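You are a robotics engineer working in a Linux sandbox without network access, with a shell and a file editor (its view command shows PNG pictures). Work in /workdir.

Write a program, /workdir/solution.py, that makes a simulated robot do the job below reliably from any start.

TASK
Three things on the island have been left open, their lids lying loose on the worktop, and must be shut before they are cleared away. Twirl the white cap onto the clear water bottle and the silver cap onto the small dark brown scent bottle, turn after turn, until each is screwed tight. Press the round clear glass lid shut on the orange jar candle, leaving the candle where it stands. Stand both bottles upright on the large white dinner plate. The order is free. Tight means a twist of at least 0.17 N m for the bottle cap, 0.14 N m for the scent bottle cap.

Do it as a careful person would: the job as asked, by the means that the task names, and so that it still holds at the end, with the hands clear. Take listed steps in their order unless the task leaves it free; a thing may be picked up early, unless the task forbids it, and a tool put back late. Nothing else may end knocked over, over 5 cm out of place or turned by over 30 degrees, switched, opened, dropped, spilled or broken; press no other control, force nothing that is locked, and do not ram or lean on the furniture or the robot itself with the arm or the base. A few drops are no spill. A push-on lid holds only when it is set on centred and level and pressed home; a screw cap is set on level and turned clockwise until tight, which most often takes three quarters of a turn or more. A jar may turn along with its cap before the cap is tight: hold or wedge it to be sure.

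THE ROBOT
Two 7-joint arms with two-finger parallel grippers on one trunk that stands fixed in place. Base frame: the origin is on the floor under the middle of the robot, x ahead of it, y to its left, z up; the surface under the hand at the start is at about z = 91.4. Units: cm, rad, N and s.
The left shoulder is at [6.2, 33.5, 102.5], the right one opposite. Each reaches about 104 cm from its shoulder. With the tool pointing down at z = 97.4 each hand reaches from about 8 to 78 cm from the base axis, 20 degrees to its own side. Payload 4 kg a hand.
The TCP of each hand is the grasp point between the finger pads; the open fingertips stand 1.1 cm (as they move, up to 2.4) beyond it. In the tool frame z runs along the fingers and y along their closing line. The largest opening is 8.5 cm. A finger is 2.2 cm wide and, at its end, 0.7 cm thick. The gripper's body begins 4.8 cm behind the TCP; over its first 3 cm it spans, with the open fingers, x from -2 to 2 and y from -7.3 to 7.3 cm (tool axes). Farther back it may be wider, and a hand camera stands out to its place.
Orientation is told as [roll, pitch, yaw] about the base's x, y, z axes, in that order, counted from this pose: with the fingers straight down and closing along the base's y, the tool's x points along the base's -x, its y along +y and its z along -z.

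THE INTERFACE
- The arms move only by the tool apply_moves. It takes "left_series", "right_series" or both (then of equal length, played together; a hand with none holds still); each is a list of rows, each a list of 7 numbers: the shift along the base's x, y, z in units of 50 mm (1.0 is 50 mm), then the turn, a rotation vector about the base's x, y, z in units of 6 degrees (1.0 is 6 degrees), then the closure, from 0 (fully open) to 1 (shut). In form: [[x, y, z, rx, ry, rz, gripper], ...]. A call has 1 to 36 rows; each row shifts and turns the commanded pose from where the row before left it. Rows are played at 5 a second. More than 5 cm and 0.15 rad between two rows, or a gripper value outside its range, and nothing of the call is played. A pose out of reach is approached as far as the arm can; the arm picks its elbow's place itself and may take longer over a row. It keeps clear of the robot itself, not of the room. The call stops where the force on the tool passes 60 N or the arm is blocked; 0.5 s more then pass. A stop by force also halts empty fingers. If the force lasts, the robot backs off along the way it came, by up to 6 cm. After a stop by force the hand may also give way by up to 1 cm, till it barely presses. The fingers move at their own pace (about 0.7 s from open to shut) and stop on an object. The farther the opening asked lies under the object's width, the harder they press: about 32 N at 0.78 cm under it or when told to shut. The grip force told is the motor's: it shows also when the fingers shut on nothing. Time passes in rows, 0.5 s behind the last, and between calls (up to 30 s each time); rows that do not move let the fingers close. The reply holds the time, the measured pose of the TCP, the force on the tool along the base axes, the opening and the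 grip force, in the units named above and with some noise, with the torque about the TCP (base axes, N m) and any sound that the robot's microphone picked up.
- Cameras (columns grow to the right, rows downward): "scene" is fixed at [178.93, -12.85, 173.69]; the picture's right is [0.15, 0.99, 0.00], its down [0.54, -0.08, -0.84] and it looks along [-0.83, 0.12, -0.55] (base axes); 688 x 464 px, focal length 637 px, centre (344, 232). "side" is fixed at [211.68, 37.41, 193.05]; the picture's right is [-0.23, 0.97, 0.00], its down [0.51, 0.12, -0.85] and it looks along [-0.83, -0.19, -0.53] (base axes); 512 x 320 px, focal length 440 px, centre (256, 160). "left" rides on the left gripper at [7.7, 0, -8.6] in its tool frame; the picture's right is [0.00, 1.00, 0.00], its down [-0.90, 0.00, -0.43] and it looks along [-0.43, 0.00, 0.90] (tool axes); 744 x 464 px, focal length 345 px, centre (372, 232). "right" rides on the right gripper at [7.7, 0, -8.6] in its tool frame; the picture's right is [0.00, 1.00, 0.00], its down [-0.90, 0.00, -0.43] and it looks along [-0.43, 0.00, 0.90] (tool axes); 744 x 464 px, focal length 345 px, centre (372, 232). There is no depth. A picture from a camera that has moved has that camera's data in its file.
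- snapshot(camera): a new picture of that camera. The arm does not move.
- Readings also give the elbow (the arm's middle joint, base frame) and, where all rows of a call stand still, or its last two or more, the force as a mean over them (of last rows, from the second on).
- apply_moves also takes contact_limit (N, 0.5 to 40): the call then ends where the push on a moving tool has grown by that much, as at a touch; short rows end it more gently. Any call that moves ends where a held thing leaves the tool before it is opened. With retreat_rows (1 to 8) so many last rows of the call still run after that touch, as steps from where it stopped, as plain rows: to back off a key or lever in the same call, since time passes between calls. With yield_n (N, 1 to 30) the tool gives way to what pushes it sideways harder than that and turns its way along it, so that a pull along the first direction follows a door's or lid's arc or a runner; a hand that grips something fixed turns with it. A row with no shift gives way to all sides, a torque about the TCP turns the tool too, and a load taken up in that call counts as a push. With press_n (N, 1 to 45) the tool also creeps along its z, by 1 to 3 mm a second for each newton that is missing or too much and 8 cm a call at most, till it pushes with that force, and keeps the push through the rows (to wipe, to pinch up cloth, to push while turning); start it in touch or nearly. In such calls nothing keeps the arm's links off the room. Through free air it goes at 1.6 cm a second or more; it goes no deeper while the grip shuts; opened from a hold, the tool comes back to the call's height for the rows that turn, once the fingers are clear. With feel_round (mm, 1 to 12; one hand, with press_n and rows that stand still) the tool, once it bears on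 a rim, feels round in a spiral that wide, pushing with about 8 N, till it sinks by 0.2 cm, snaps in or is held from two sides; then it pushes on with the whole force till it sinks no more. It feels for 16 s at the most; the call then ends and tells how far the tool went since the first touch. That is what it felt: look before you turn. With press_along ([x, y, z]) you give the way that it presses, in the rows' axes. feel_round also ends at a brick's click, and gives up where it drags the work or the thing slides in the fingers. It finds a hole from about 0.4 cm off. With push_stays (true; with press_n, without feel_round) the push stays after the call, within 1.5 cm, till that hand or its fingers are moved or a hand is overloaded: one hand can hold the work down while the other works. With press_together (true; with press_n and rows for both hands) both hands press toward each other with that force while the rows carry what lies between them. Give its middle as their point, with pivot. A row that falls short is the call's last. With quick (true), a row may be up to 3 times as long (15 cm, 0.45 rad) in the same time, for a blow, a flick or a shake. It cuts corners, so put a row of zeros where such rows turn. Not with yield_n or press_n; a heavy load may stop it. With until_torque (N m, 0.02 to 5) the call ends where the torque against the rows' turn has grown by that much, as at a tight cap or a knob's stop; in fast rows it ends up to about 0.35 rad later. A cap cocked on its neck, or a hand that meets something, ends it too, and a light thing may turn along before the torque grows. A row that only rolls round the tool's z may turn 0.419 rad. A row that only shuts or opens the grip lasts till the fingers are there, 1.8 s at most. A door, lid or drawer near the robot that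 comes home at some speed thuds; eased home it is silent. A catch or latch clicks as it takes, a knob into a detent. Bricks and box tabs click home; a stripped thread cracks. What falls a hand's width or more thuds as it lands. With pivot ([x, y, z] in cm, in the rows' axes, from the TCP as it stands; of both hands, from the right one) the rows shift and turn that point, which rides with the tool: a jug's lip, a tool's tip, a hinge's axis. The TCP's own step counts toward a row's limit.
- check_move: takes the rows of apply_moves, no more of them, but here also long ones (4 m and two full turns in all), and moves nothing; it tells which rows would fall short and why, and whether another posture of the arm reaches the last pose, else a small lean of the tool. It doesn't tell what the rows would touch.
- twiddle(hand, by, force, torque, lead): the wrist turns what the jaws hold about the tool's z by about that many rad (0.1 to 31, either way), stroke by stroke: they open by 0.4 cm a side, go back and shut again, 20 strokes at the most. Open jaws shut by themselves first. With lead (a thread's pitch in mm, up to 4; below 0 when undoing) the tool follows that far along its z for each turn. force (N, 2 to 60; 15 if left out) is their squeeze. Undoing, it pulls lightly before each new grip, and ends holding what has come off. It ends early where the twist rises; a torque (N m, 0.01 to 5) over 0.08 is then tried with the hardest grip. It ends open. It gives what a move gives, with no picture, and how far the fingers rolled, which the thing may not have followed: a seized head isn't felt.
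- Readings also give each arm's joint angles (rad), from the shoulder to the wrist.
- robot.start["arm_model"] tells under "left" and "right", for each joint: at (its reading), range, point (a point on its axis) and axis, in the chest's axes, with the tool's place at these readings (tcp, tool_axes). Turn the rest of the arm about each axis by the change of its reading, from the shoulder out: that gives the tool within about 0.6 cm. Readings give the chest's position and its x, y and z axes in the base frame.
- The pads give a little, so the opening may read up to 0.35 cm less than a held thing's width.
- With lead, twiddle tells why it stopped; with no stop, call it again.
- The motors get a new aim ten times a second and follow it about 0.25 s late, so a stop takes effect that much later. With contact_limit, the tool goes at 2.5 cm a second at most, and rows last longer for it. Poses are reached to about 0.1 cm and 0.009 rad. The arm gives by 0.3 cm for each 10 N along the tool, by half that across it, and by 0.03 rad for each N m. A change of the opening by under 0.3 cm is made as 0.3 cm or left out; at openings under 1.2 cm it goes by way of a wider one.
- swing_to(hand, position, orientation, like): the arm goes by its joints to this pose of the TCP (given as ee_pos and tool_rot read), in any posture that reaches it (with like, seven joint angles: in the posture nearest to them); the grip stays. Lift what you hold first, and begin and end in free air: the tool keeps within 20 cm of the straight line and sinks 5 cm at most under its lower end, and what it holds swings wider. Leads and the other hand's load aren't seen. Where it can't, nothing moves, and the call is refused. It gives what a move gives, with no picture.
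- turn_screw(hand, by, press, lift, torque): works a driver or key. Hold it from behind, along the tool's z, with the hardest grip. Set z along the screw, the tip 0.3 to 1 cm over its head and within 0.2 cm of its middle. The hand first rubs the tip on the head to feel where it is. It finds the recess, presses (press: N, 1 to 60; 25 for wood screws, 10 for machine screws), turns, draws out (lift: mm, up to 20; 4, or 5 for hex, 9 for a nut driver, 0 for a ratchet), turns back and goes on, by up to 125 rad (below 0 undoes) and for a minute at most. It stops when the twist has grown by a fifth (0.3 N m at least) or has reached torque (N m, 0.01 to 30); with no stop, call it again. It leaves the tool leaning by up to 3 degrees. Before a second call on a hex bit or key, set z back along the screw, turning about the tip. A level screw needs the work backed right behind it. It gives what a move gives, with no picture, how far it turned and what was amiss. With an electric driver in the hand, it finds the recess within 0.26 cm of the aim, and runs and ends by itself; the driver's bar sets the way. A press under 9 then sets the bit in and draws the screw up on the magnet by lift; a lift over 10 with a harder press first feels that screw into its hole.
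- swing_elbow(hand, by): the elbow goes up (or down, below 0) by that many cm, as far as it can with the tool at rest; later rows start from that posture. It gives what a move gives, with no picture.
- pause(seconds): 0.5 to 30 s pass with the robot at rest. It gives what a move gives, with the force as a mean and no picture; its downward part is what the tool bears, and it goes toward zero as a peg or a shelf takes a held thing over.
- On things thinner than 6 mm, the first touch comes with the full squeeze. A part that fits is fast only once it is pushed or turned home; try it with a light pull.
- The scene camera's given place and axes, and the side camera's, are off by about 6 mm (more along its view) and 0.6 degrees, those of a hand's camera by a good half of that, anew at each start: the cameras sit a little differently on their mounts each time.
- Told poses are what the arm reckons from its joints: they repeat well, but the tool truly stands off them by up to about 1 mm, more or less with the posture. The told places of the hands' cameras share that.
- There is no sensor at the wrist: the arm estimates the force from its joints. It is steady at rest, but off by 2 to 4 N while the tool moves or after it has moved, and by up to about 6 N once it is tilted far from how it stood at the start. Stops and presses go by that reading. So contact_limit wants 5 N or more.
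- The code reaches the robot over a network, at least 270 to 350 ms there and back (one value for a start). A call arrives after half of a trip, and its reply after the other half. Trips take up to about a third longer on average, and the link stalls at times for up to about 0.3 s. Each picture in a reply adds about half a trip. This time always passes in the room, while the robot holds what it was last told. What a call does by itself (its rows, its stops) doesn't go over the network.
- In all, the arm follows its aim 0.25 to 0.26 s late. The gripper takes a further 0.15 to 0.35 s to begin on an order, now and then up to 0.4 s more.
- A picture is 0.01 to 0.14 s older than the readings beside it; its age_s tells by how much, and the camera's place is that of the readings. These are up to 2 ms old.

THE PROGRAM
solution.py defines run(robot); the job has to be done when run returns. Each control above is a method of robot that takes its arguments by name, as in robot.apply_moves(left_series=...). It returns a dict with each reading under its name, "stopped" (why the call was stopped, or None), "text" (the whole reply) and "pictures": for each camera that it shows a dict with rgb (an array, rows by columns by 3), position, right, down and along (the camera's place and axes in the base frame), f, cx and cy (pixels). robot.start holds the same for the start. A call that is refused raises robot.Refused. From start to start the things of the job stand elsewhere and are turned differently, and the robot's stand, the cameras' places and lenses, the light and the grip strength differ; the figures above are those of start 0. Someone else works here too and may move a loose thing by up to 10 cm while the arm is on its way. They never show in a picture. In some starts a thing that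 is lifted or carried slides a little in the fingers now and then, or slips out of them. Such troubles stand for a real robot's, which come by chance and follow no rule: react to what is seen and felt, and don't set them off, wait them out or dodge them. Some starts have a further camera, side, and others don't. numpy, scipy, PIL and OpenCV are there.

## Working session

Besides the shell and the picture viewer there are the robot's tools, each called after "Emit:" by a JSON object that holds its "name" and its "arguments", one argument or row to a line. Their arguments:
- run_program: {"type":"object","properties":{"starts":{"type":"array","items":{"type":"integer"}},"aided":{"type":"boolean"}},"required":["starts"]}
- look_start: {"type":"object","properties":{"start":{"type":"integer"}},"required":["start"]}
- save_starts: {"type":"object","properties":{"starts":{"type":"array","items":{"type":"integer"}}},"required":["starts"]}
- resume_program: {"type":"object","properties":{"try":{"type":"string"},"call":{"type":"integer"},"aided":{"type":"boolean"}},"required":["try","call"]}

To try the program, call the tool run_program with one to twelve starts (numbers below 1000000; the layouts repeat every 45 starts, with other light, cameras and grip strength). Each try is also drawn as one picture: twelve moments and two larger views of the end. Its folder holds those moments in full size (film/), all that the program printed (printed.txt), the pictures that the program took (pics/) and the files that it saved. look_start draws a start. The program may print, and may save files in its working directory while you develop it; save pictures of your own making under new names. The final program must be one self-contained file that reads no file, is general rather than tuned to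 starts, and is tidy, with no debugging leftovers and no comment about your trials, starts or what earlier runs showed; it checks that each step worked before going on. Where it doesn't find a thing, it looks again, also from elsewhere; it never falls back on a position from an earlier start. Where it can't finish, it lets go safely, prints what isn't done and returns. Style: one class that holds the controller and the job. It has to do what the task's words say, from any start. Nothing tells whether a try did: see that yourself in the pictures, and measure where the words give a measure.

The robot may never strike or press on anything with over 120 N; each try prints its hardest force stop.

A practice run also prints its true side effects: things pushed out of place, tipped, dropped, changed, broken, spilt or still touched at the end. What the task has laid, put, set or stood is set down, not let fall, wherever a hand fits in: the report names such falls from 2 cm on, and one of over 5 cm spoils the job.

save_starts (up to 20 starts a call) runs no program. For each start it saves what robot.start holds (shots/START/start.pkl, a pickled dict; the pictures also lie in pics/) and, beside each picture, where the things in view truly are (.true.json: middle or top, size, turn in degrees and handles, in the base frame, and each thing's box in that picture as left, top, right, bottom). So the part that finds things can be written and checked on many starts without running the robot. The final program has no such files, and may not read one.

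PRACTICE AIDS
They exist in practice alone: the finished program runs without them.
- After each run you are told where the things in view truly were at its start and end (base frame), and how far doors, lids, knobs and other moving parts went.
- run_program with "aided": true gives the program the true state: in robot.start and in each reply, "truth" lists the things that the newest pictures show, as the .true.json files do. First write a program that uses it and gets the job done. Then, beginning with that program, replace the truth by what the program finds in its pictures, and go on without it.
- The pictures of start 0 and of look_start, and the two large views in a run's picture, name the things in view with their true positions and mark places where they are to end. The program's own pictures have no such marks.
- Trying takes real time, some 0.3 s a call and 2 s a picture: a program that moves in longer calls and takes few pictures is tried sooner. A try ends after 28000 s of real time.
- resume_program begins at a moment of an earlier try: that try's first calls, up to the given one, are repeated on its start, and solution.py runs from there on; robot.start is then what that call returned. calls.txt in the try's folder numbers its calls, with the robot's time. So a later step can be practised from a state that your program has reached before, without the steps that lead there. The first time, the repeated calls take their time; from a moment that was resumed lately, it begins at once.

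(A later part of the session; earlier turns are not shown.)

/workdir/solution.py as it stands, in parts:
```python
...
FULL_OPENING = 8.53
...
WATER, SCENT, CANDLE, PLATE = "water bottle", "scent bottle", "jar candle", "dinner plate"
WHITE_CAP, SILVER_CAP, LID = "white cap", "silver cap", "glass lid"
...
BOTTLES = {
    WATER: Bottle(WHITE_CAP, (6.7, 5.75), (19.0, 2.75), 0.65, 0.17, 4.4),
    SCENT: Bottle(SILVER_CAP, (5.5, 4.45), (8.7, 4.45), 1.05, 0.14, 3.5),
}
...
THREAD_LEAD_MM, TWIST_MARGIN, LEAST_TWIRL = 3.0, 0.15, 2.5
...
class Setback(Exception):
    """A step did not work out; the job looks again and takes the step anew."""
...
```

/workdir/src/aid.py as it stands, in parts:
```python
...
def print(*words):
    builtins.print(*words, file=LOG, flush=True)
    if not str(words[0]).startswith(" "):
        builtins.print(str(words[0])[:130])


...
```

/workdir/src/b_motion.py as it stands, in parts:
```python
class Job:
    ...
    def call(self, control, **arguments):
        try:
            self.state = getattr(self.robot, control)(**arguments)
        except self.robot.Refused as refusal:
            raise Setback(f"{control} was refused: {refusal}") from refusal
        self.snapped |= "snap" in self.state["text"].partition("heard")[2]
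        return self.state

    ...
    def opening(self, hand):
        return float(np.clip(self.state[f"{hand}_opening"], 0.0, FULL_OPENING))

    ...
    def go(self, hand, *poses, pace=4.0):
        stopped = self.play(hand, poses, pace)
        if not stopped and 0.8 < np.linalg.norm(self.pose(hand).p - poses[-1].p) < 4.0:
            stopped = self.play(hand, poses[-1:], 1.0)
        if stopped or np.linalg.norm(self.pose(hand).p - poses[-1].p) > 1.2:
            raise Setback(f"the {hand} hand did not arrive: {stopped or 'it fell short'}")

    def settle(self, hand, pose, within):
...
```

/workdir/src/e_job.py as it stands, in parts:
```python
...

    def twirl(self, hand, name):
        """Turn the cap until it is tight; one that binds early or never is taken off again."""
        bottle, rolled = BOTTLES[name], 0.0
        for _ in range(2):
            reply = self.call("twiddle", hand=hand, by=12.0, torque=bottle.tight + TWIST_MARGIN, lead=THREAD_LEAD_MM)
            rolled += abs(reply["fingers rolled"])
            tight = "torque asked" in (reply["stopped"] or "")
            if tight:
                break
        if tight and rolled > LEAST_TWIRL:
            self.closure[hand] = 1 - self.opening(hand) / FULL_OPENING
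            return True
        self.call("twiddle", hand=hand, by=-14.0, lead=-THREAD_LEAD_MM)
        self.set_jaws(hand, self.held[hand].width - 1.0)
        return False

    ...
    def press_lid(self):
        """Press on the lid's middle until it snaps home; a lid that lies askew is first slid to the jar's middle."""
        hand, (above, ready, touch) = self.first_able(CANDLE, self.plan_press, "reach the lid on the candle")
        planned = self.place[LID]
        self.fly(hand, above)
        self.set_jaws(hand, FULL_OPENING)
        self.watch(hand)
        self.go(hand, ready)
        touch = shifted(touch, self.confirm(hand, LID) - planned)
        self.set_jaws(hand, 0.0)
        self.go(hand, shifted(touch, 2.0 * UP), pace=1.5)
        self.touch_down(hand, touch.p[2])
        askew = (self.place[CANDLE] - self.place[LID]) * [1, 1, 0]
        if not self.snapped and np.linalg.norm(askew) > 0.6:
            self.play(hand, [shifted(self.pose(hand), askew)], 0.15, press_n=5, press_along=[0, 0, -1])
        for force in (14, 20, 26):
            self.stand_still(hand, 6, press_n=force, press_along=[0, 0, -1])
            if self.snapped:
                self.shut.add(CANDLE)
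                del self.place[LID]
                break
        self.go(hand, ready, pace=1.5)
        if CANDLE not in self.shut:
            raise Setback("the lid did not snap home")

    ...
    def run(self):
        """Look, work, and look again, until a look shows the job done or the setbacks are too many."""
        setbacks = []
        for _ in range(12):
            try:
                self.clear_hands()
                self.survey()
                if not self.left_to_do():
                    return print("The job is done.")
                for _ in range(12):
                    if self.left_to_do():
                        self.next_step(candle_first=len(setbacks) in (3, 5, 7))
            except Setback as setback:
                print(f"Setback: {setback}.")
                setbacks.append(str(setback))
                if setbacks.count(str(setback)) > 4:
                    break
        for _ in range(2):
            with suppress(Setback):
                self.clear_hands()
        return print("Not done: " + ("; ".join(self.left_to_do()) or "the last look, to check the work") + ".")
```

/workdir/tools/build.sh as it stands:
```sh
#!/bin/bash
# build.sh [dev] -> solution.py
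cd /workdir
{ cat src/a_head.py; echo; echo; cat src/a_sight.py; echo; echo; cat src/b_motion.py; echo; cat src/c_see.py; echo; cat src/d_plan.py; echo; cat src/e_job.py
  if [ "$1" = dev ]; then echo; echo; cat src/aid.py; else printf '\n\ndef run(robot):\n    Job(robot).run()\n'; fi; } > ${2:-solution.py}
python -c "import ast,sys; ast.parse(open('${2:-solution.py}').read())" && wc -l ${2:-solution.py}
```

View /workdir/view/a.png

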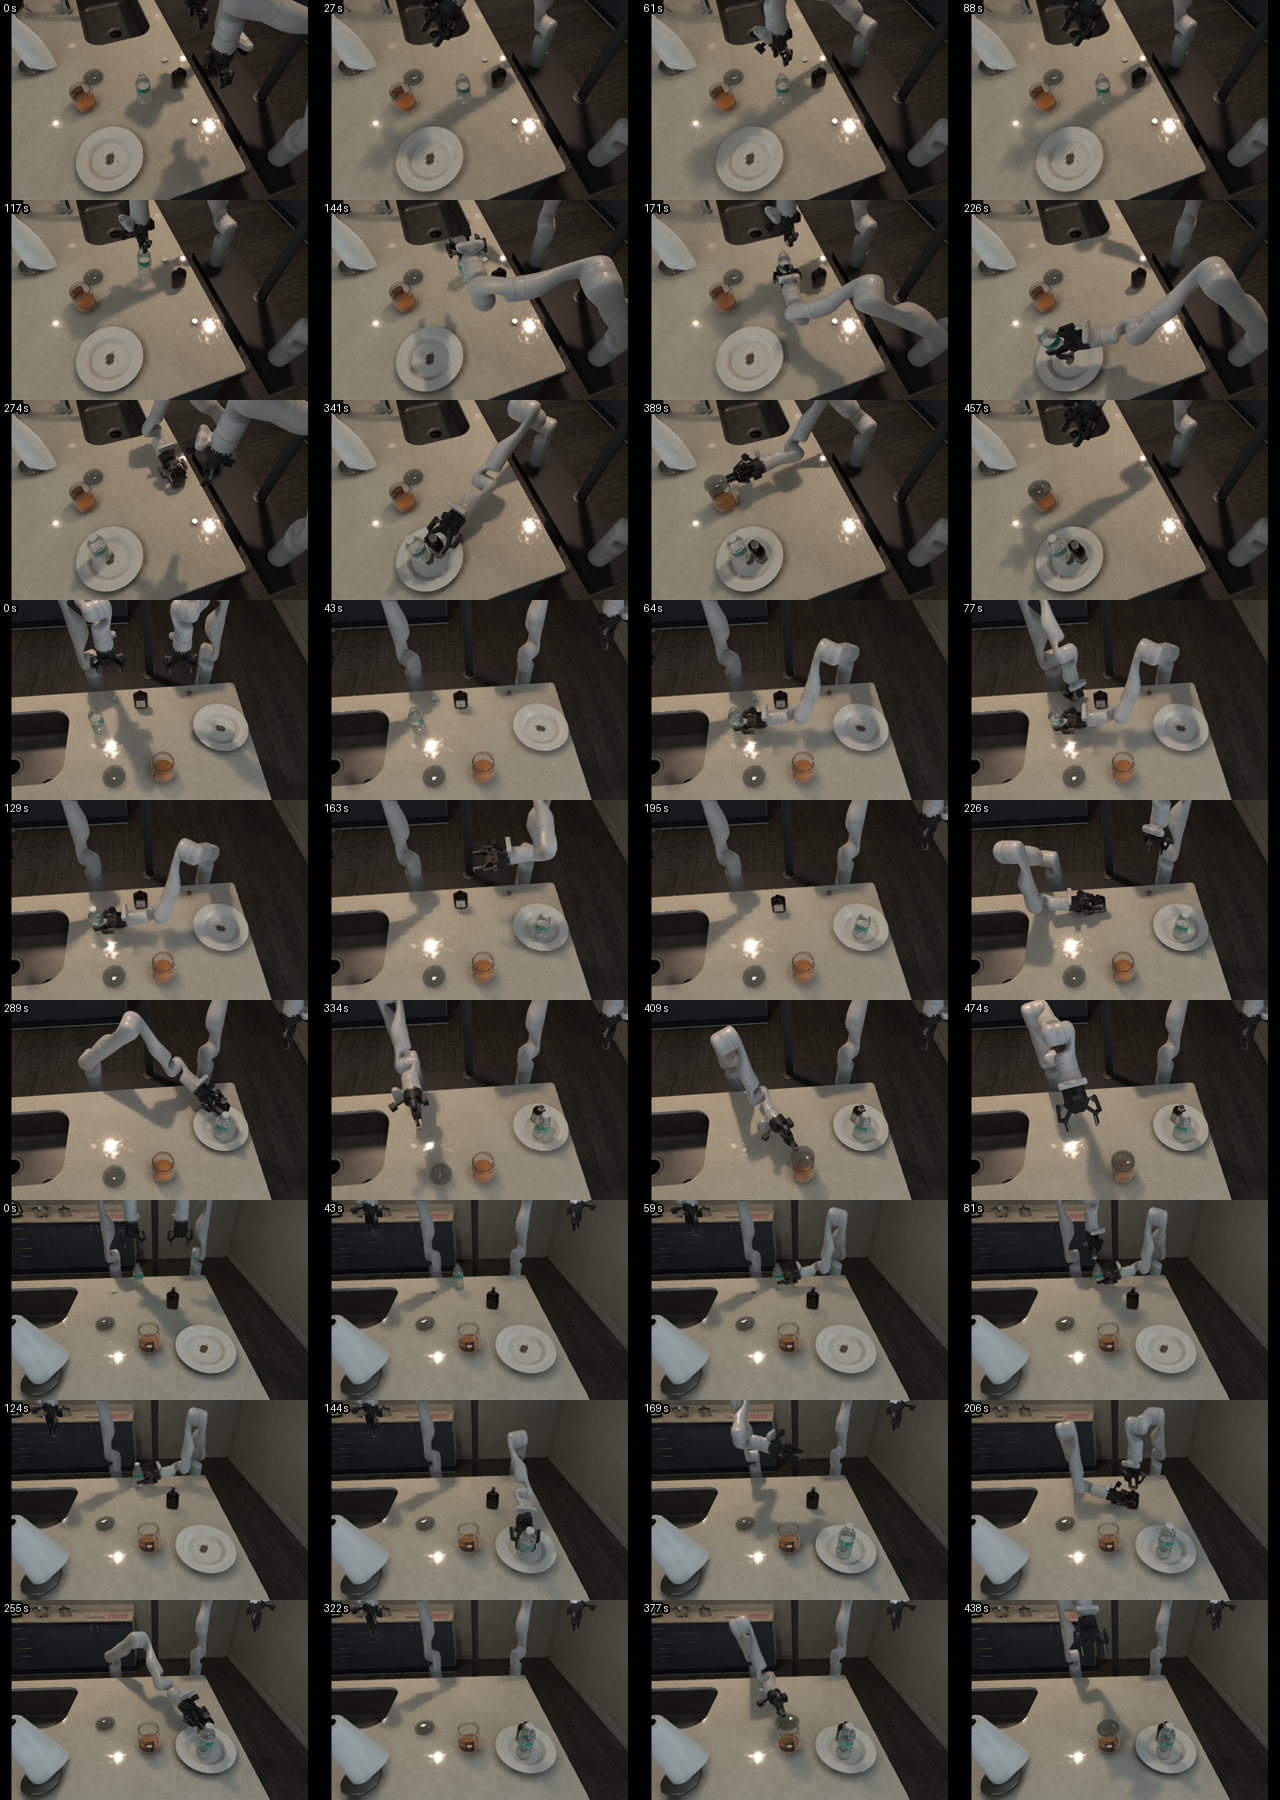

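```bash
cd /workdir && grep -h "twirl" runs/032_start151/log.txt runs/030_start14[0-3]/log.txt | cut -c1-520 | head -6; grep -h "twirl" runs/02[7-9]*/log.txt runs/03[0-2]*/log.txt | sed 's/.*q=\[[^]]*\]//' | sed 's/[0-9.]\+/N/g' | sort | uniq -c | sort -rn | cut -c1-400
```

```text
  #33 t=117 cap_bottle/twirl r {'by': 12.0, 'torque': 0.32, 'lead': 3.0} p=[49.56, -33.95, 111.45] w=4.77 gf=0 F=[-0.7, -0.4, -1.0] q=[0.1, 0.3, 0.2, 1.3, -0.1, 1.6, -0.6] fingers rolled: 4.538; strokes: 4; stopped: the twist at the wrist rose to the torque asked for (85s)
  #102 t=294 cap_bottle/twirl l {'by': 12.0, 'torque': 0.29000000000000004, 'lead': 3.0} p=[37.74, 3.93, 105.11] w=4.07 gf=0 F=[0.8, -0.4, 1.6] q=[0.3, 0.4, -0.6, 1.5, 0.2, 1.4, 0.5] fingers rolled: 4.346; strokes: 4; stopped: the twist at the wrist rose to the torque asked for (85s)
  #45 t=134 cap_bottle/twirl r {'by': 12.0, 'torque': 0.32, 'lead': 3.0} p=[52.14, -9.65, 111.31] w=4.76 gf=0 F=[0.4, -0.2, 0.7] q=[0.5, 0.5, -0.0, 1.0, 0.0, 1.7, -0.6] fingers rolled: 4.538; strokes: 4; stopped: the twist at the wrist rose to the torque asked for (68s)
  #109 t=287 cap_bottle/twirl l {'by': 12.0, 'torque': 0.29000000000000004, 'lead': 3.0} p=[39.95, 5.84, 105.08] w=4.08 gf=0 F=[0.8, 0.2, 0.9] q=[0.3, 0.4, -0.6, 1.5, 0.2, 1.4, 0.5] fingers rolled: 4.346; strokes: 4; stopped: the twist at the wrist rose to the torque asked for (67s)
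  #35 t=118 cap_bottle/twirl r {'by': 12.0, 'torque': 0.32, 'lead': 3.0} p=[49.35, -10.31, 111.34] w=4.65 gf=0 F=[1.4, -0.5, -0.9] q=[0.5, 0.4, -0.0, 1.1, 0.0, 1.6, -0.6] fingers rolled: 4.538; strokes: 4; stopped: the twist at the wrist rose to the torque asked for (77s)
  #96 t=268 cap_bottle/twirl l {'by': 12.0, 'torque': 0.29000000000000004, 'lead': 3.0} p=[54.27, 6.63, 105.11] w=4.08 gf=0 F=[-0.5, 1.7, 0.1] q=[0.3, 0.6, -0.4, 1.0, 0.3, 1.6, 0.5] fingers rolled: 4.712; strokes: 4; stopped: the twist at the wrist rose to the torque asked for (63s)
    110  fingers rolled: N; strokes: N; stopped: the twist at the wrist rose to the torque asked for (Ns)
```

```bash
cd /workdir && python - <<'E'
p='src/e_job.py'; s=open(p).read()
old=s[s.index('    def twirl(self'):s.index('        self.call("twiddle", hand=hand, by=-14.0')]
new='''    def twirl(self, hand, name):
        """Turn the cap until it is tight; one that binds early or never is taken off again."""
        twist, rolled = BOTTLES[name].tight + TWIST_MARGIN, 0.0
        for _ in range(2):
            reply = self.call("twiddle", hand=hand, by=12.0, torque=twist, lead=THREAD_LEAD_MM)
            rolled += abs(reply["fingers rolled"])
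            tight = "torque asked" in (reply["stopped"] or "")
            if tight:
                break
        if tight and rolled > LEAST_TWIRL:
            print(f"The {BOTTLES[name].cap} is tight: {twist:.2f} N m after {rolled:.1f} rad.")
            self.closure[hand] = 1 - self.opening(hand) / FULL_OPENING
            return True
'''
s=s.replace(old,new)
s=s.replace('''            if self.snapped:
                self.shut.add(CANDLE)
''','''            if self.snapped:
                print(f"The {LID} has snapped home.")
                self.shut.add(CANDLE)
''')
s=s.replace('''                    return print("The job is done.")
''','''                    print("The job is done.")
                    return
''')
s=s.replace('''        return print("Not done: "''','''        print("Not done: "''')
open(p,'w').write(s)
p='src/b_motion.py'; s=open(p).read()
s=s.replace('''            raise Setback(f"the {hand} hand did not arrive: {stopped or 'it fell short'}")
''','''            load = f" with the {self.held[hand].name}" if self.held[hand] else ""
            raise Setback(f"the {hand} hand did not arrive{load}: {stopped or 'it fell short'}")
''')
open(p,'w').write(s)
E
tools/build.sh && cp solution.py dev/final_v2.py && diff dev/final_v1.py solution.py; awk 'length>120' solution.py
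```

```text
1392 solution.py
456c456,457
<             raise Setback(f"the {hand} hand did not arrive: {stopped or 'it fell short'}")
---
>             load = f" with the {self.held[hand].name}" if self.held[hand] else ""
>             raise Setback(f"the {hand} hand did not arrive{load}: {stopped or 'it fell short'}")
1161c1162
<         bottle, rolled = BOTTLES[name], 0.0
---
>         twist, rolled = BOTTLES[name].tight + TWIST_MARGIN, 0.0
1163c1164
<             reply = self.call("twiddle", hand=hand, by=12.0, torque=bottle.tight + TWIST_MARGIN, lead=THREAD_LEAD_MM)
---
>             reply = self.call("twiddle", hand=hand, by=12.0, torque=twist, lead=THREAD_LEAD_MM)
1168a1170
>             print(f"The {BOTTLES[name].cap} is tight: {twist:.2f} N m after {rolled:.1f} rad.")
1309a1312
>                 print(f"The {LID} has snapped home.")
1372c1375,1376
<                     return print("The job is done.")
---
>                     print("The job is done.")
>                     return
1384c1388
<         return print("Not done: " + ("; ".join(self.left_to_do()) or "the last look, to check the work") + ".")
---
>         print("Not done: " + ("; ".join(self.left_to_do()) or "the last look, to check the work") + ".")
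```

Emit:
{"name": "run_program", "arguments": {
  "starts": [173,174,175,176,177,178,179,180,181,182,183,184]
}}

```text
start 173: the program ran to its end; ended at 669 s after 278 calls; force stops 0; side effects: none; picture: runs/034_start173/film.png
truly, at the start (base frame, cm): room scent bottle middle [41.1, 5.8, 97.6], turned -32.0 degrees; jar candle middle [89.2, -6.4, 97.1], turned -108.0 degrees; dinner plate middle [91.0, 31.6, 92.6], turned -25.0 degrees; water bottle middle [68.1, -20.0, 100.5], turned 23.0 degrees; scent bottle cap middle [52.0, 13.1, 92.2], turned -90.0 degrees; bottle cap middle [52.0, -26.9, 92.0], turned -90.0 degrees
truly, at the end (base frame, cm): room scent bottle middle [87.5, 30.6, 98.2], turned -98.0 degrees; jar candle middle [89.2, -6.4, 97.1], turned -108.0 degrees; dinner plate middle [91.0, 31.6, 92.6], turned -25.0 degrees; water bottle middle [95.4, 30.5, 101.2], turned 63.0 degrees; candle lid middle [89.2, -6.4, 102.7], turned -82.0 degrees
truly, parts that move: spray head slides from 0 (shut) to 70 (open) mm: -0 at the start, -0 to -0 on the way, -0 at the end; spray button slides from 0 (shut) to 3 (open) mm: -0 at the start, -0 to -0 on the way, -0 at the end
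The white cap is tight: 0.32 N m after 4.5 rad.
Setback: the left hand does not hold the scent bottle as it should.
Setback: the right hand did not arrive with the scent bottle: stopped in row 19 (right hand): the held thing left the tool; the commanded pose is now the measured one.
The silver cap is tight: 0.29 N m after 4.3 rad.
Setback: the scent bottle has slid too far down in the fingers.
The glass lid has snapped home.
The job is done.

start 174: the program ran to its end; ended at 465 s after 196 calls; force stops 0; side effects: none; picture: runs/034_start174/film.png
truly, at the start (base frame, cm): room scent bottle middle [36.7, -6.2, 97.6], turned 49.0 degrees; jar candle middle [60.1, -1.7, 97.1], turned -15.0 degrees; dinner plate middle [59.2, 29.2, 92.6], turned -108.0 degrees; water bottle middle [36.6, -20.2, 100.5], turned -80.0 degrees; bottle cap middle [28.5, -25.0, 92.0], turned -90.0 degrees; scent bottle cap middle [28.5, 15.0, 92.2], turned -90.0 degrees
truly, at the end (base frame, cm): room scent bottle middle [55.2, 28.8, 98.2], turned 32.0 degrees; jar candle middle [60.1, -1.7, 97.1], turned -15.0 degrees; dinner plate middle [59.2, 29.2, 92.6], turned -108.0 degrees; water bottle middle [63.5, 27.8, 101.2], turned -24.0 degrees; candle lid middle [60.1, -1.7, 102.8], turned -97.0 degrees
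truly, parts that move: spray button slides from 0 (shut) to 3 (open) mm: -0 at the start, -0 to -0 on the way, -0 at the end; spray head slides from 0 (shut) to 70 (open) mm: -0 at the start, -0 to -0 on the way, -0 at the end
The white cap is tight: 0.32 N m after 4.5 rad.
The silver cap is tight: 0.29 N m after 4.6 rad.
The glass lid has snapped home.
The job is done.

start 175: the program ran to its end; ended at 478 s after 191 calls; force stops 0; side effects: none; picture: runs/034_start175/film.png
truly, at the start (base frame, cm): room scent bottle middle [60.7, -5.8, 97.6], turned 58.0 degrees; jar candle middle [75.4, -16.0, 97.1], turned -40.0 degrees; dinner plate middle [65.7, 23.1, 92.6], turned 56.0 degrees; water bottle middle [58.5, -17.6, 100.5], turned -42.0 degrees; scent bottle cap middle [34.1, 10.0, 92.2], turned -90.0 degrees; bottle cap middle [34.1, -30.0, 92.0], turned -90.0 degrees
truly, at the end (base frame, cm): room scent bottle middle [62.2, 23.3, 98.2], turned 101.0 degrees; jar candle middle [75.4, -16.0, 97.1], turned -40.0 degrees; dinner plate middle [65.7, 23.1, 92.6], turned 56.0 degrees; water bottle middle [69.4, 21.3, 101.2], turned -44.0 degrees; candle lid middle [75.4, -16.0, 102.8], turned -79.0 degrees; bottle cap middle [69.4, 21.3, 110.0], turned 42.0 degrees; scent bottle cap middle [62.2, 23.3, 103.9], turned 77.0 degrees
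truly, parts that move: spray button slides from 0 (shut) to 3 (open) mm: -0 at the start, -0 to -0 on the way, -0 at the end
The white cap is tight: 0.32 N m after 4.4 rad.
The silver cap is tight: 0.29 N m after 4.7 rad.
The glass lid has snapped home.
The job is done.

start 176: the program ran to its end; ended at 401 s after 154 calls; force stops 0; side effects: none; picture: runs/034_start176/film.png
truly, at the start (base frame, cm): room scent bottle middle [29.7, -3.3, 97.6], turned 169.0 degrees; jar candle middle [69.5, -10.1, 97.1], turned -138.0 degrees; dinner plate middle [71.0, 20.9, 92.6], turned -128.0 degrees; water bottle middle [36.0, -25.5, 100.5], turned -26.0 degrees; scent bottle cap middle [27.9, 10.0, 92.2], turned -90.0 degrees; bottle cap middle [27.9, -30.0, 92.0], turned -90.0 degrees
truly, at the end (base frame, cm): room scent bottle middle [67.3, 21.0, 98.2], turned 111.0 degrees; jar candle middle [69.5, -10.1, 97.1], turned -138.0 degrees; dinner plate middle [71.0, 20.9, 92.6], turned -128.0 degrees; water bottle middle [74.8, 18.7, 101.2], turned 64.0 degrees; candle lid middle [69.5, -10.1, 102.7], turned -73.0 degrees; bottle cap middle [74.8, 18.7, 110.0], turned -143.0 degrees; scent bottle cap middle [67.3, 21.0, 103.9], turned -93.0 degrees
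truly, parts that move: spray head slides from 0 (shut) to 70 (open) mm: -0 at the start, -0 to -0 on the way, -0 at the end; spray button slides from 0 (shut) to 3 (open) mm: -0 at the start, -0 to -0 on the way, -0 at the end
The white cap is tight: 0.32 N m after 4.6 rad.
The silver cap is tight: 0.29 N m after 4.3 rad.
The glass lid has snapped home.
The job is done.

start 177: the program ran to its end; ended at 403 s after 164 calls; force stops 0; side effects: none; picture: runs/034_start177/film.png
truly, at the start (base frame, cm): room scent bottle middle [44.8, 30.8, 97.6], turned 65.0 degrees; jar candle middle [96.6, -3.6, 97.1], turned -1.0 degrees; dinner plate middle [70.4, 32.1, 92.6], turned -91.0 degrees; water bottle middle [40.8, -10.5, 100.5], turned -1.0 degrees; bottle cap middle [48.8, -20.0, 92.0], turned -90.0 degrees; scent bottle cap middle [48.8, 20.0, 92.2], turned -90.0 degrees
truly, at the end (base frame, cm): room scent bottle middle [67.1, 31.2, 98.2], turned 47.0 degrees; jar candle middle [96.6, -3.6, 97.1], turned -1.0 degrees; dinner plate middle [70.4, 32.1, 92.6], turned -91.0 degrees; water bottle middle [74.9, 33.2, 101.2], turned 57.0 degrees; candle lid middle [96.6, -3.6, 102.7], turned -83.0 degrees; paper towel middle [93.7, -35.7, 107.1], its own corners [[100.0, -35.9, 93.9], [86.5, -33.8, 93.3], [95.5, -44.1, 116.3], [99.8, -35.8, 121.4]], 20% lying open
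truly, parts that move: spray head slides from 0 (shut) to 70 (open) mm: -0 at the start, -0 to -0 on the way, -0 at the end; tap spout turns from 0 (shut) to 90 (open) degrees: -31.3 at the start, -31.3 to -31.3 on the way, -31.3 at the end; spray button slides from 0 (shut) to 3 (open) mm: -0 at the start, -0 to -0 on the way, -0 at the end
The white cap is tight: 0.32 N m after 4.4 rad.
The silver cap is tight: 0.29 N m after 4.6 rad.
The glass lid has snapped home.
The job is done.

start 178: the program ran to its end; ended at 456 s after 201 calls; force stops 0; side effects: none; picture: runs/034_start178/film.png
truly, at the start (base frame, cm): room scent bottle middle [44.6, 28.2, 97.6], turned 160.0 degrees; jar candle middle [61.2, -17.9, 97.1], turned -151.0 degrees; dinner plate middle [73.0, 9.3, 92.6], turned -54.0 degrees; water bottle middle [48.0, -17.7, 100.5], turned -43.0 degrees; scent bottle cap middle [38.9, 20.0, 92.2], turned -90.0 degrees; bottle cap middle [38.9, -20.0, 92.0], turned -90.0 degrees
truly, at the end (base frame, cm): room scent bottle middle [70.1, 11.4, 98.2], turned 103.0 degrees; jar candle middle [61.2, -17.9, 97.1], turned -151.0 degrees; dinner plate middle [73.0, 9.3, 92.6], turned -54.0 degrees; water bottle middle [76.4, 6.8, 101.2], turned -3.0 degrees; bottle cap middle [76.4, 6.8, 110.0], turned 145.0 degrees; candle lid middle [61.2, -17.9, 102.8], turned -101.0 degrees; scent bottle cap middle [70.1, 11.4, 103.9], turned 88.0 degrees
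truly, parts that move: spray button slides from 0 (shut) to 3 (open) mm: -0 at the start, -0 to -0 on the way, -0 at the end; spray head slides from 0 (shut) to 70 (open) mm: -0 at the start, -0 to -0 on the way, -0 at the end
The white cap is tight: 0.32 N m after 4.4 rad.
The silver cap is tight: 0.29 N m after 4.4 rad.
The glass lid has snapped home.
The job is done.

start 179: the program ran to its end; ended at 544 s after 216 calls; force stops 0; side effects: none; picture: runs/034_start179/film.png
truly, at the start (base frame, cm): room scent bottle middle [50.7, 14.4, 97.6], turned 90.0 degrees; jar candle middle [80.0, -5.2, 97.1], turned -124.0 degrees; dinner plate middle [81.8, 25.7, 92.6], turned 176.0 degrees; water bottle middle [44.7, -2.4, 100.5], turned -109.0 degrees; scent bottle cap middle [34.2, 20.0, 92.2], turned -90.0 degrees; bottle cap middle [34.2, -20.0, 92.0], turned -90.0 degrees
truly, at the end (base frame, cm): room scent bottle middle [78.1, 25.5, 98.2], turned 176.0 degrees; jar candle middle [80.0, -5.2, 97.1], turned -123.0 degrees; dinner plate middle [81.8, 25.7, 92.6], turned 176.0 degrees; water bottle middle [85.7, 24.0, 101.2], turned 18.0 degrees; candle lid middle [80.0, -5.2, 102.8], turned -78.0 degrees
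truly, parts that move: spray button slides from 0 (shut) to 3 (open) mm: -0 at the start, -0 to -0 on the way, -0 at the end; spray head slides from 0 (shut) to 70 (open) mm: -0 at the start, -0 to -0 on the way, -0 at the end
The white cap is tight: 0.32 N m after 4.4 rad.
The silver cap is tight: 0.29 N m after 4.6 rad.
Setback: the right hand did not arrive with the scent bottle: stopped in row 6 (right hand): the held thing left the tool; the commanded pose is now the measured one.
Setback: the right hand did not arrive with the glass lid: stopped in row 7 (right hand): the held thing left the tool; the commanded pose is now the measured one.
The glass lid has snapped home.
The job is done.

start 180: the program ran to its end; ended at 488 s after 200 calls; force stops 0; side effects: none; picture: runs/034_start180/film.png
truly, at the start (base frame, cm): room scent bottle middle [67.2, 14.8, 97.6], turned -81.0 degrees; jar candle middle [67.3, -15.9, 97.1], turned 164.0 degrees; dinner plate middle [94.8, 24.8, 92.6], turned -100.0 degrees; water bottle middle [70.4, -1.1, 100.5], turned 117.0 degrees; bottle cap middle [61.8, -30.0, 92.0], turned -90.0 degrees
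truly, at the end (base frame, cm): room scent bottle middle [91.1, 24.5, 98.2], turned 174.0 degrees; jar candle middle [67.3, -15.9, 97.1], turned 164.0 degrees; dinner plate middle [94.8, 24.8, 92.6], turned -100.0 degrees; water bottle middle [99.2, 23.3, 101.2], turned 117.0 degrees; candle lid middle [67.3, -15.9, 102.8], turned -92.0 degrees
truly, parts that move: spray head slides from 0 (shut) to 70 (open) mm: -0 at the start, -0 to -0 on the way, -0 at the end; spray button slides from 0 (shut) to 3 (open) mm: -0 at the start, -0 to -0 on the way, -0 at the end
The white cap is tight: 0.32 N m after 4.5 rad.
The silver cap is tight: 0.29 N m after 4.5 rad.
The glass lid has snapped home.
The job is done.

start 181: the program ran to its end; ended at 418 s after 157 calls; force stops 0; side effects: none; picture: runs/034_start181/film.png
truly, at the start (base frame, cm): room scent bottle middle [28.1, 23.3, 97.6], turned 45.0 degrees; jar candle middle [44.6, 6.9, 97.1], turned 172.0 degrees; dinner plate middle [67.0, 17.5, 92.6], turned -4.0 degrees; water bottle middle [38.6, -21.1, 100.5], turned 159.0 degrees; scent bottle cap middle [24.6, 15.0, 92.2], turned -90.0 degrees; bottle cap middle [24.6, -25.0, 92.0], turned -90.0 degrees
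truly, at the end (base frame, cm): room scent bottle middle [63.3, 17.9, 98.2], turned 168.0 degrees; jar candle middle [44.6, 6.9, 97.1], turned 172.0 degrees; dinner plate middle [67.0, 17.5, 92.6], turned -4.0 degrees; water bottle middle [70.6, 15.6, 101.2], turned 173.0 degrees; bottle cap middle [70.6, 15.6, 110.0], turned 131.0 degrees; scent bottle cap middle [63.3, 17.9, 103.9], turned -169.0 degrees; candle lid middle [44.6, 6.9, 102.7], turned -23.0 degrees
truly, parts that move: spray head slides from 0 (shut) to 70 (open) mm: -0 at the start, -0 to -0 on the way, -0 at the end; spray button slides from 0 (shut) to 3 (open) mm: -0 at the start, -0 to -0 on the way, -0 at the end
The white cap is tight: 0.32 N m after 4.4 rad.
The silver cap is tight: 0.29 N m after 4.4 rad.
The glass lid has snapped home.
The job is done.

start 182: the program ran to its end; ended at 408 s after 162 calls; force stops 0; side effects: none; picture: runs/034_start182/film.png
truly, at the start (base frame, cm): room scent bottle middle [48.3, 20.2, 97.6], turned -73.0 degrees; jar candle middle [58.9, -20.8, 97.1], turned -75.0 degrees; dinner plate middle [74.8, 3.9, 92.6], turned -166.0 degrees; water bottle middle [44.6, -24.2, 100.5], turned 163.0 degrees; scent bottle cap middle [32.2, 15.0, 92.2], turned -90.0 degrees; bottle cap middle [32.2, -25.0, 92.0], turned -90.0 degrees
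truly, at the end (base frame, cm): room scent bottle middle [71.2, 4.7, 98.2], turned 123.0 degrees; jar candle middle [58.9, -20.8, 97.1], turned -75.0 degrees; dinner plate middle [74.8, 3.9, 92.6], turned -166.0 degrees; water bottle middle [78.1, 1.3, 101.2], turned -140.0 degrees; bottle cap middle [78.1, 1.3, 110.0], turned -170.0 degrees; candle lid middle [58.9, -20.8, 102.8], turned -84.0 degrees; scent bottle cap middle [71.2, 4.7, 103.9], turned -106.0 degrees
truly, parts that move: spray button slides from 0 (shut) to 3 (open) mm: -0 at the start, -0 to -0 on the way, -0 at the end; spray head slides from 0 (shut) to 70 (open) mm: -0 at the start, -0 to -0 on the way, -0 at the end; right base unit door turns from 0 (shut) to 108 (open) degrees: 0 at the start, 0 to 0 on the way, 0 at the end
The white cap is tight: 0.32 N m after 4.4 rad.
The silver cap is tight: 0.29 N m after 4.3 rad.
The glass lid has snapped home.
The job is done.

start 183: the program ran to its end; ended at 405 s after 178 calls; force stops 0; side effects: none; picture: runs/034_start183/film.png
truly, at the start (base frame, cm): room scent bottle middle [67.0, -6.4, 97.6], turned 4.0 degrees; jar candle middle [57.8, -25.8, 97.1], turned 136.0 degrees; dinner plate middle [71.1, 28.8, 92.6], turned -154.0 degrees; water bottle middle [45.0, -18.1, 100.5], turned -88.0 degrees; scent bottle cap middle [39.5, 15.0, 92.2], turned -90.0 degrees; bottle cap middle [39.5, -25.0, 92.0], turned -90.0 degrees
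truly, at the end (base frame, cm): room scent bottle middle [67.5, 28.5, 98.2], turned 46.0 degrees; jar candle middle [57.8, -25.8, 97.1], turned 136.0 degrees; dinner plate middle [71.1, 28.8, 92.6], turned -154.0 degrees; water bottle middle [75.0, 27.6, 101.2], turned -42.0 degrees; candle lid middle [57.8, -25.8, 102.7], turned -75.0 degrees
truly, parts that move: spray button slides from 0 (shut) to 3 (open) mm: -0 at the start, -0 to -0 on the way, -0 at the end; spray head slides from 0 (shut) to 70 (open) mm: -0 at the start, -0 to -0 on the way, -0 at the end
The white cap is tight: 0.32 N m after 4.4 rad.
The silver cap is tight: 0.29 N m after 4.5 rad.
The glass lid has snapped home.
The job is done.

start 184: the program ran to its end; ended at 365 s after 146 calls; force stops 0; side effects: none; picture: runs/034_start184/film.png
truly, at the start (base frame, cm): room scent bottle middle [40.5, 11.1, 97.6], turned -109.0 degrees; jar candle middle [94.7, -14.0, 97.1], turned -10.0 degrees; dinner plate middle [79.0, 12.9, 92.6], turned -110.0 degrees; water bottle middle [45.1, -8.6, 100.5], turned -107.0 degrees; scent bottle cap middle [48.1, 20.0, 92.2], turned -90.0 degrees; bottle cap middle [48.1, -20.0, 92.0], turned -90.0 degrees
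truly, at the end (base frame, cm): room scent bottle middle [75.0, 13.0, 98.2], turned -147.0 degrees; jar candle middle [94.7, -14.0, 97.1], turned -10.0 degrees; dinner plate middle [79.0, 12.9, 92.6], turned -110.0 degrees; water bottle middle [82.8, 10.6, 101.2], turned -36.0 degrees; bottle cap middle [82.8, 10.6, 110.0], turned 106.0 degrees; scent bottle cap middle [75.0, 13.0, 103.9], turned -72.0 degrees; candle lid middle [94.7, -14.0, 102.7], turned -90.0 degrees; paper towel middle [93.7, -35.7, 107.1], its own corners [[100.0, -35.9, 93.9], [86.5, -33.8, 93.3], [95.5, -44.1, 116.3], [99.8, -35.8, 121.4]], 20% lying open
truly, parts that move: spray head slides from 0 (shut) to 70 (open) mm: -0 at the start, -0 to -0 on the way, -0 at the end; tap spout turns from 0 (shut) to 90 (open) degrees: -31.3 at the start, -31.3 to -31.3 on the way, -31.3 at the end; spray button slides from 0 (shut) to 3 (open) mm: -0 at the start, -0 to -0 on the way, -0 at the end
The white cap is tight: 0.32 N m after 4.5 rad.
The silver cap is tight: 0.29 N m after 4.3 rad.
The glass lid has snapped home.
The job is done.
```

```bash
cd /workdir && cat > tools/ends.py <<'E'
import sys,glob
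from PIL import Image, ImageDraw
runs=sorted(glob.glob(f'runs/{sys.argv[1]}_*'))
W,H=440,290
out=Image.new('RGB',(W*4,H*((len(runs)+3)//4)))
for i,r in enumerate(runs):
    f=sorted(glob.glob(r+'/pics/*left*.png'))[-2]
    im=Image.open(f).convert('RGB').crop((0,0,600,395)).resize((W,H),Image.LANCZOS)
    ImageDraw.Draw(im).text((5,5),r.split('_')[-1],fill=(255,255,0))
    out.paste(im,(i%4*W,i//4*H))
out.save('view/a.png')
E
python tools/ends.py 034
```

```text
(no output)
```

View /workdir/view/a.png

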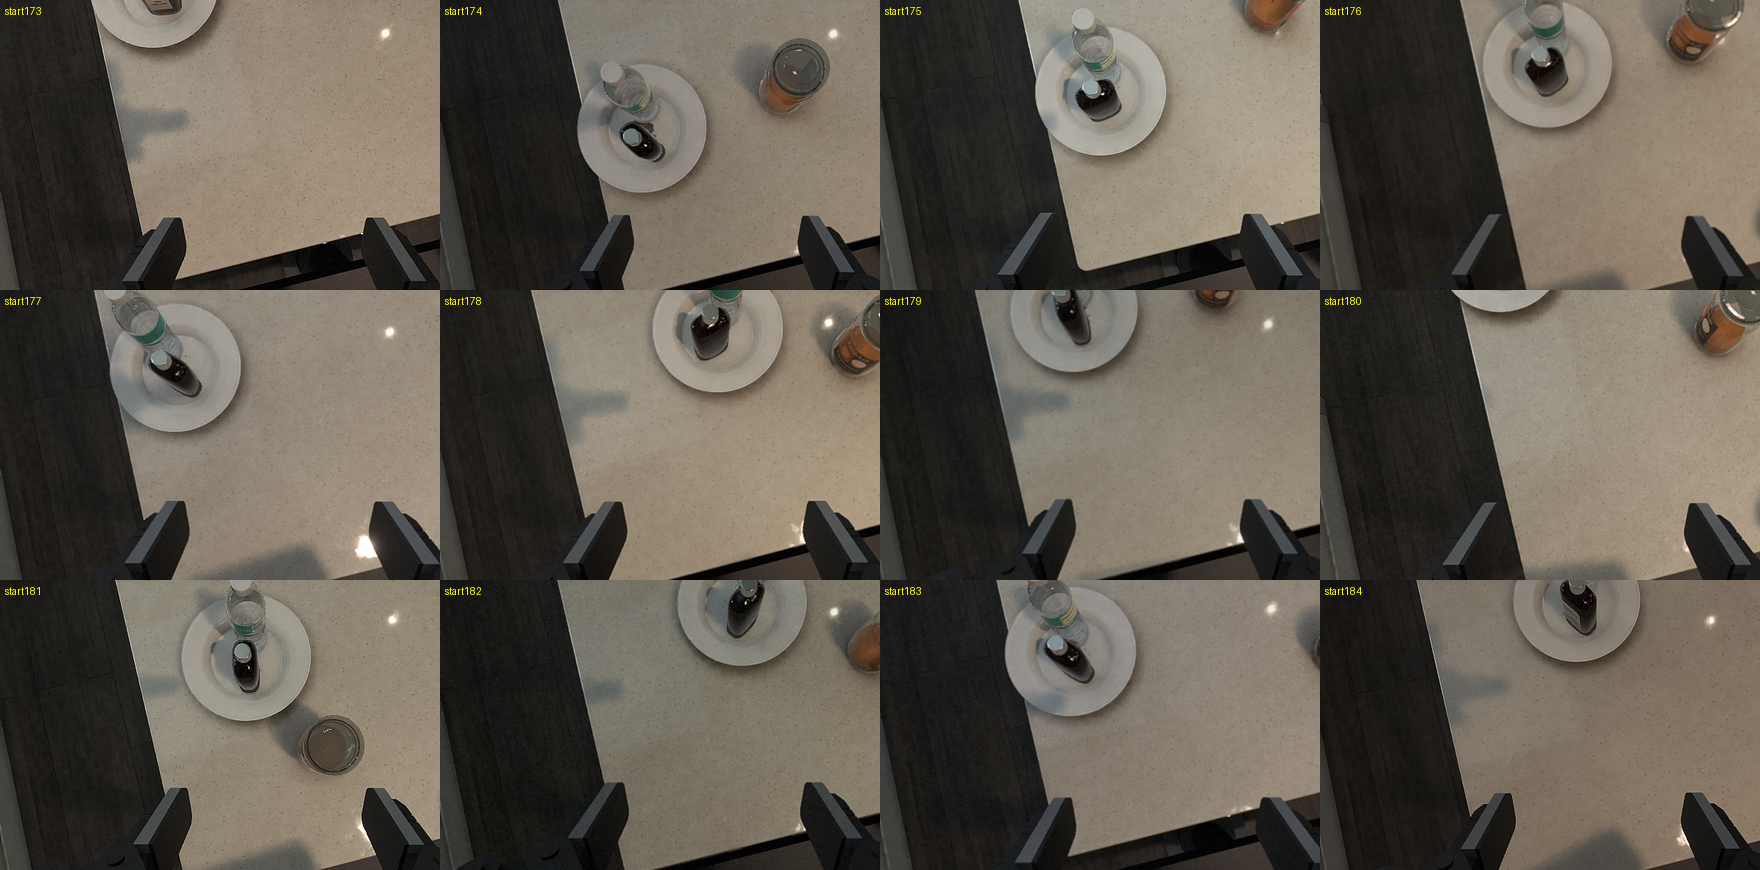

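```bash
cd /workdir && cat > tools/ends.py <<'E'
import sys,glob
from PIL import Image, ImageDraw
runs=sorted(glob.glob(f'runs/{sys.argv[1]}_*'))
W,H=400,300
out=Image.new('RGB',(W*4,H*((len(runs)+3)//4)))
for i,r in enumerate(runs):
    f=sorted(glob.glob(r+'/pics/*left*.png'))[-1]
    im=Image.open(f).convert('RGB').crop((120,20,712,464)).resize((W,H),Image.LANCZOS)
    ImageDraw.Draw(im).text((5,5),r.split('_')[-1],fill=(255,255,0))
    out.paste(im,(i%4*W,i//4*H))
out.save('view/a.png')
E
python tools/ends.py 034
```

```text
(no output)
```

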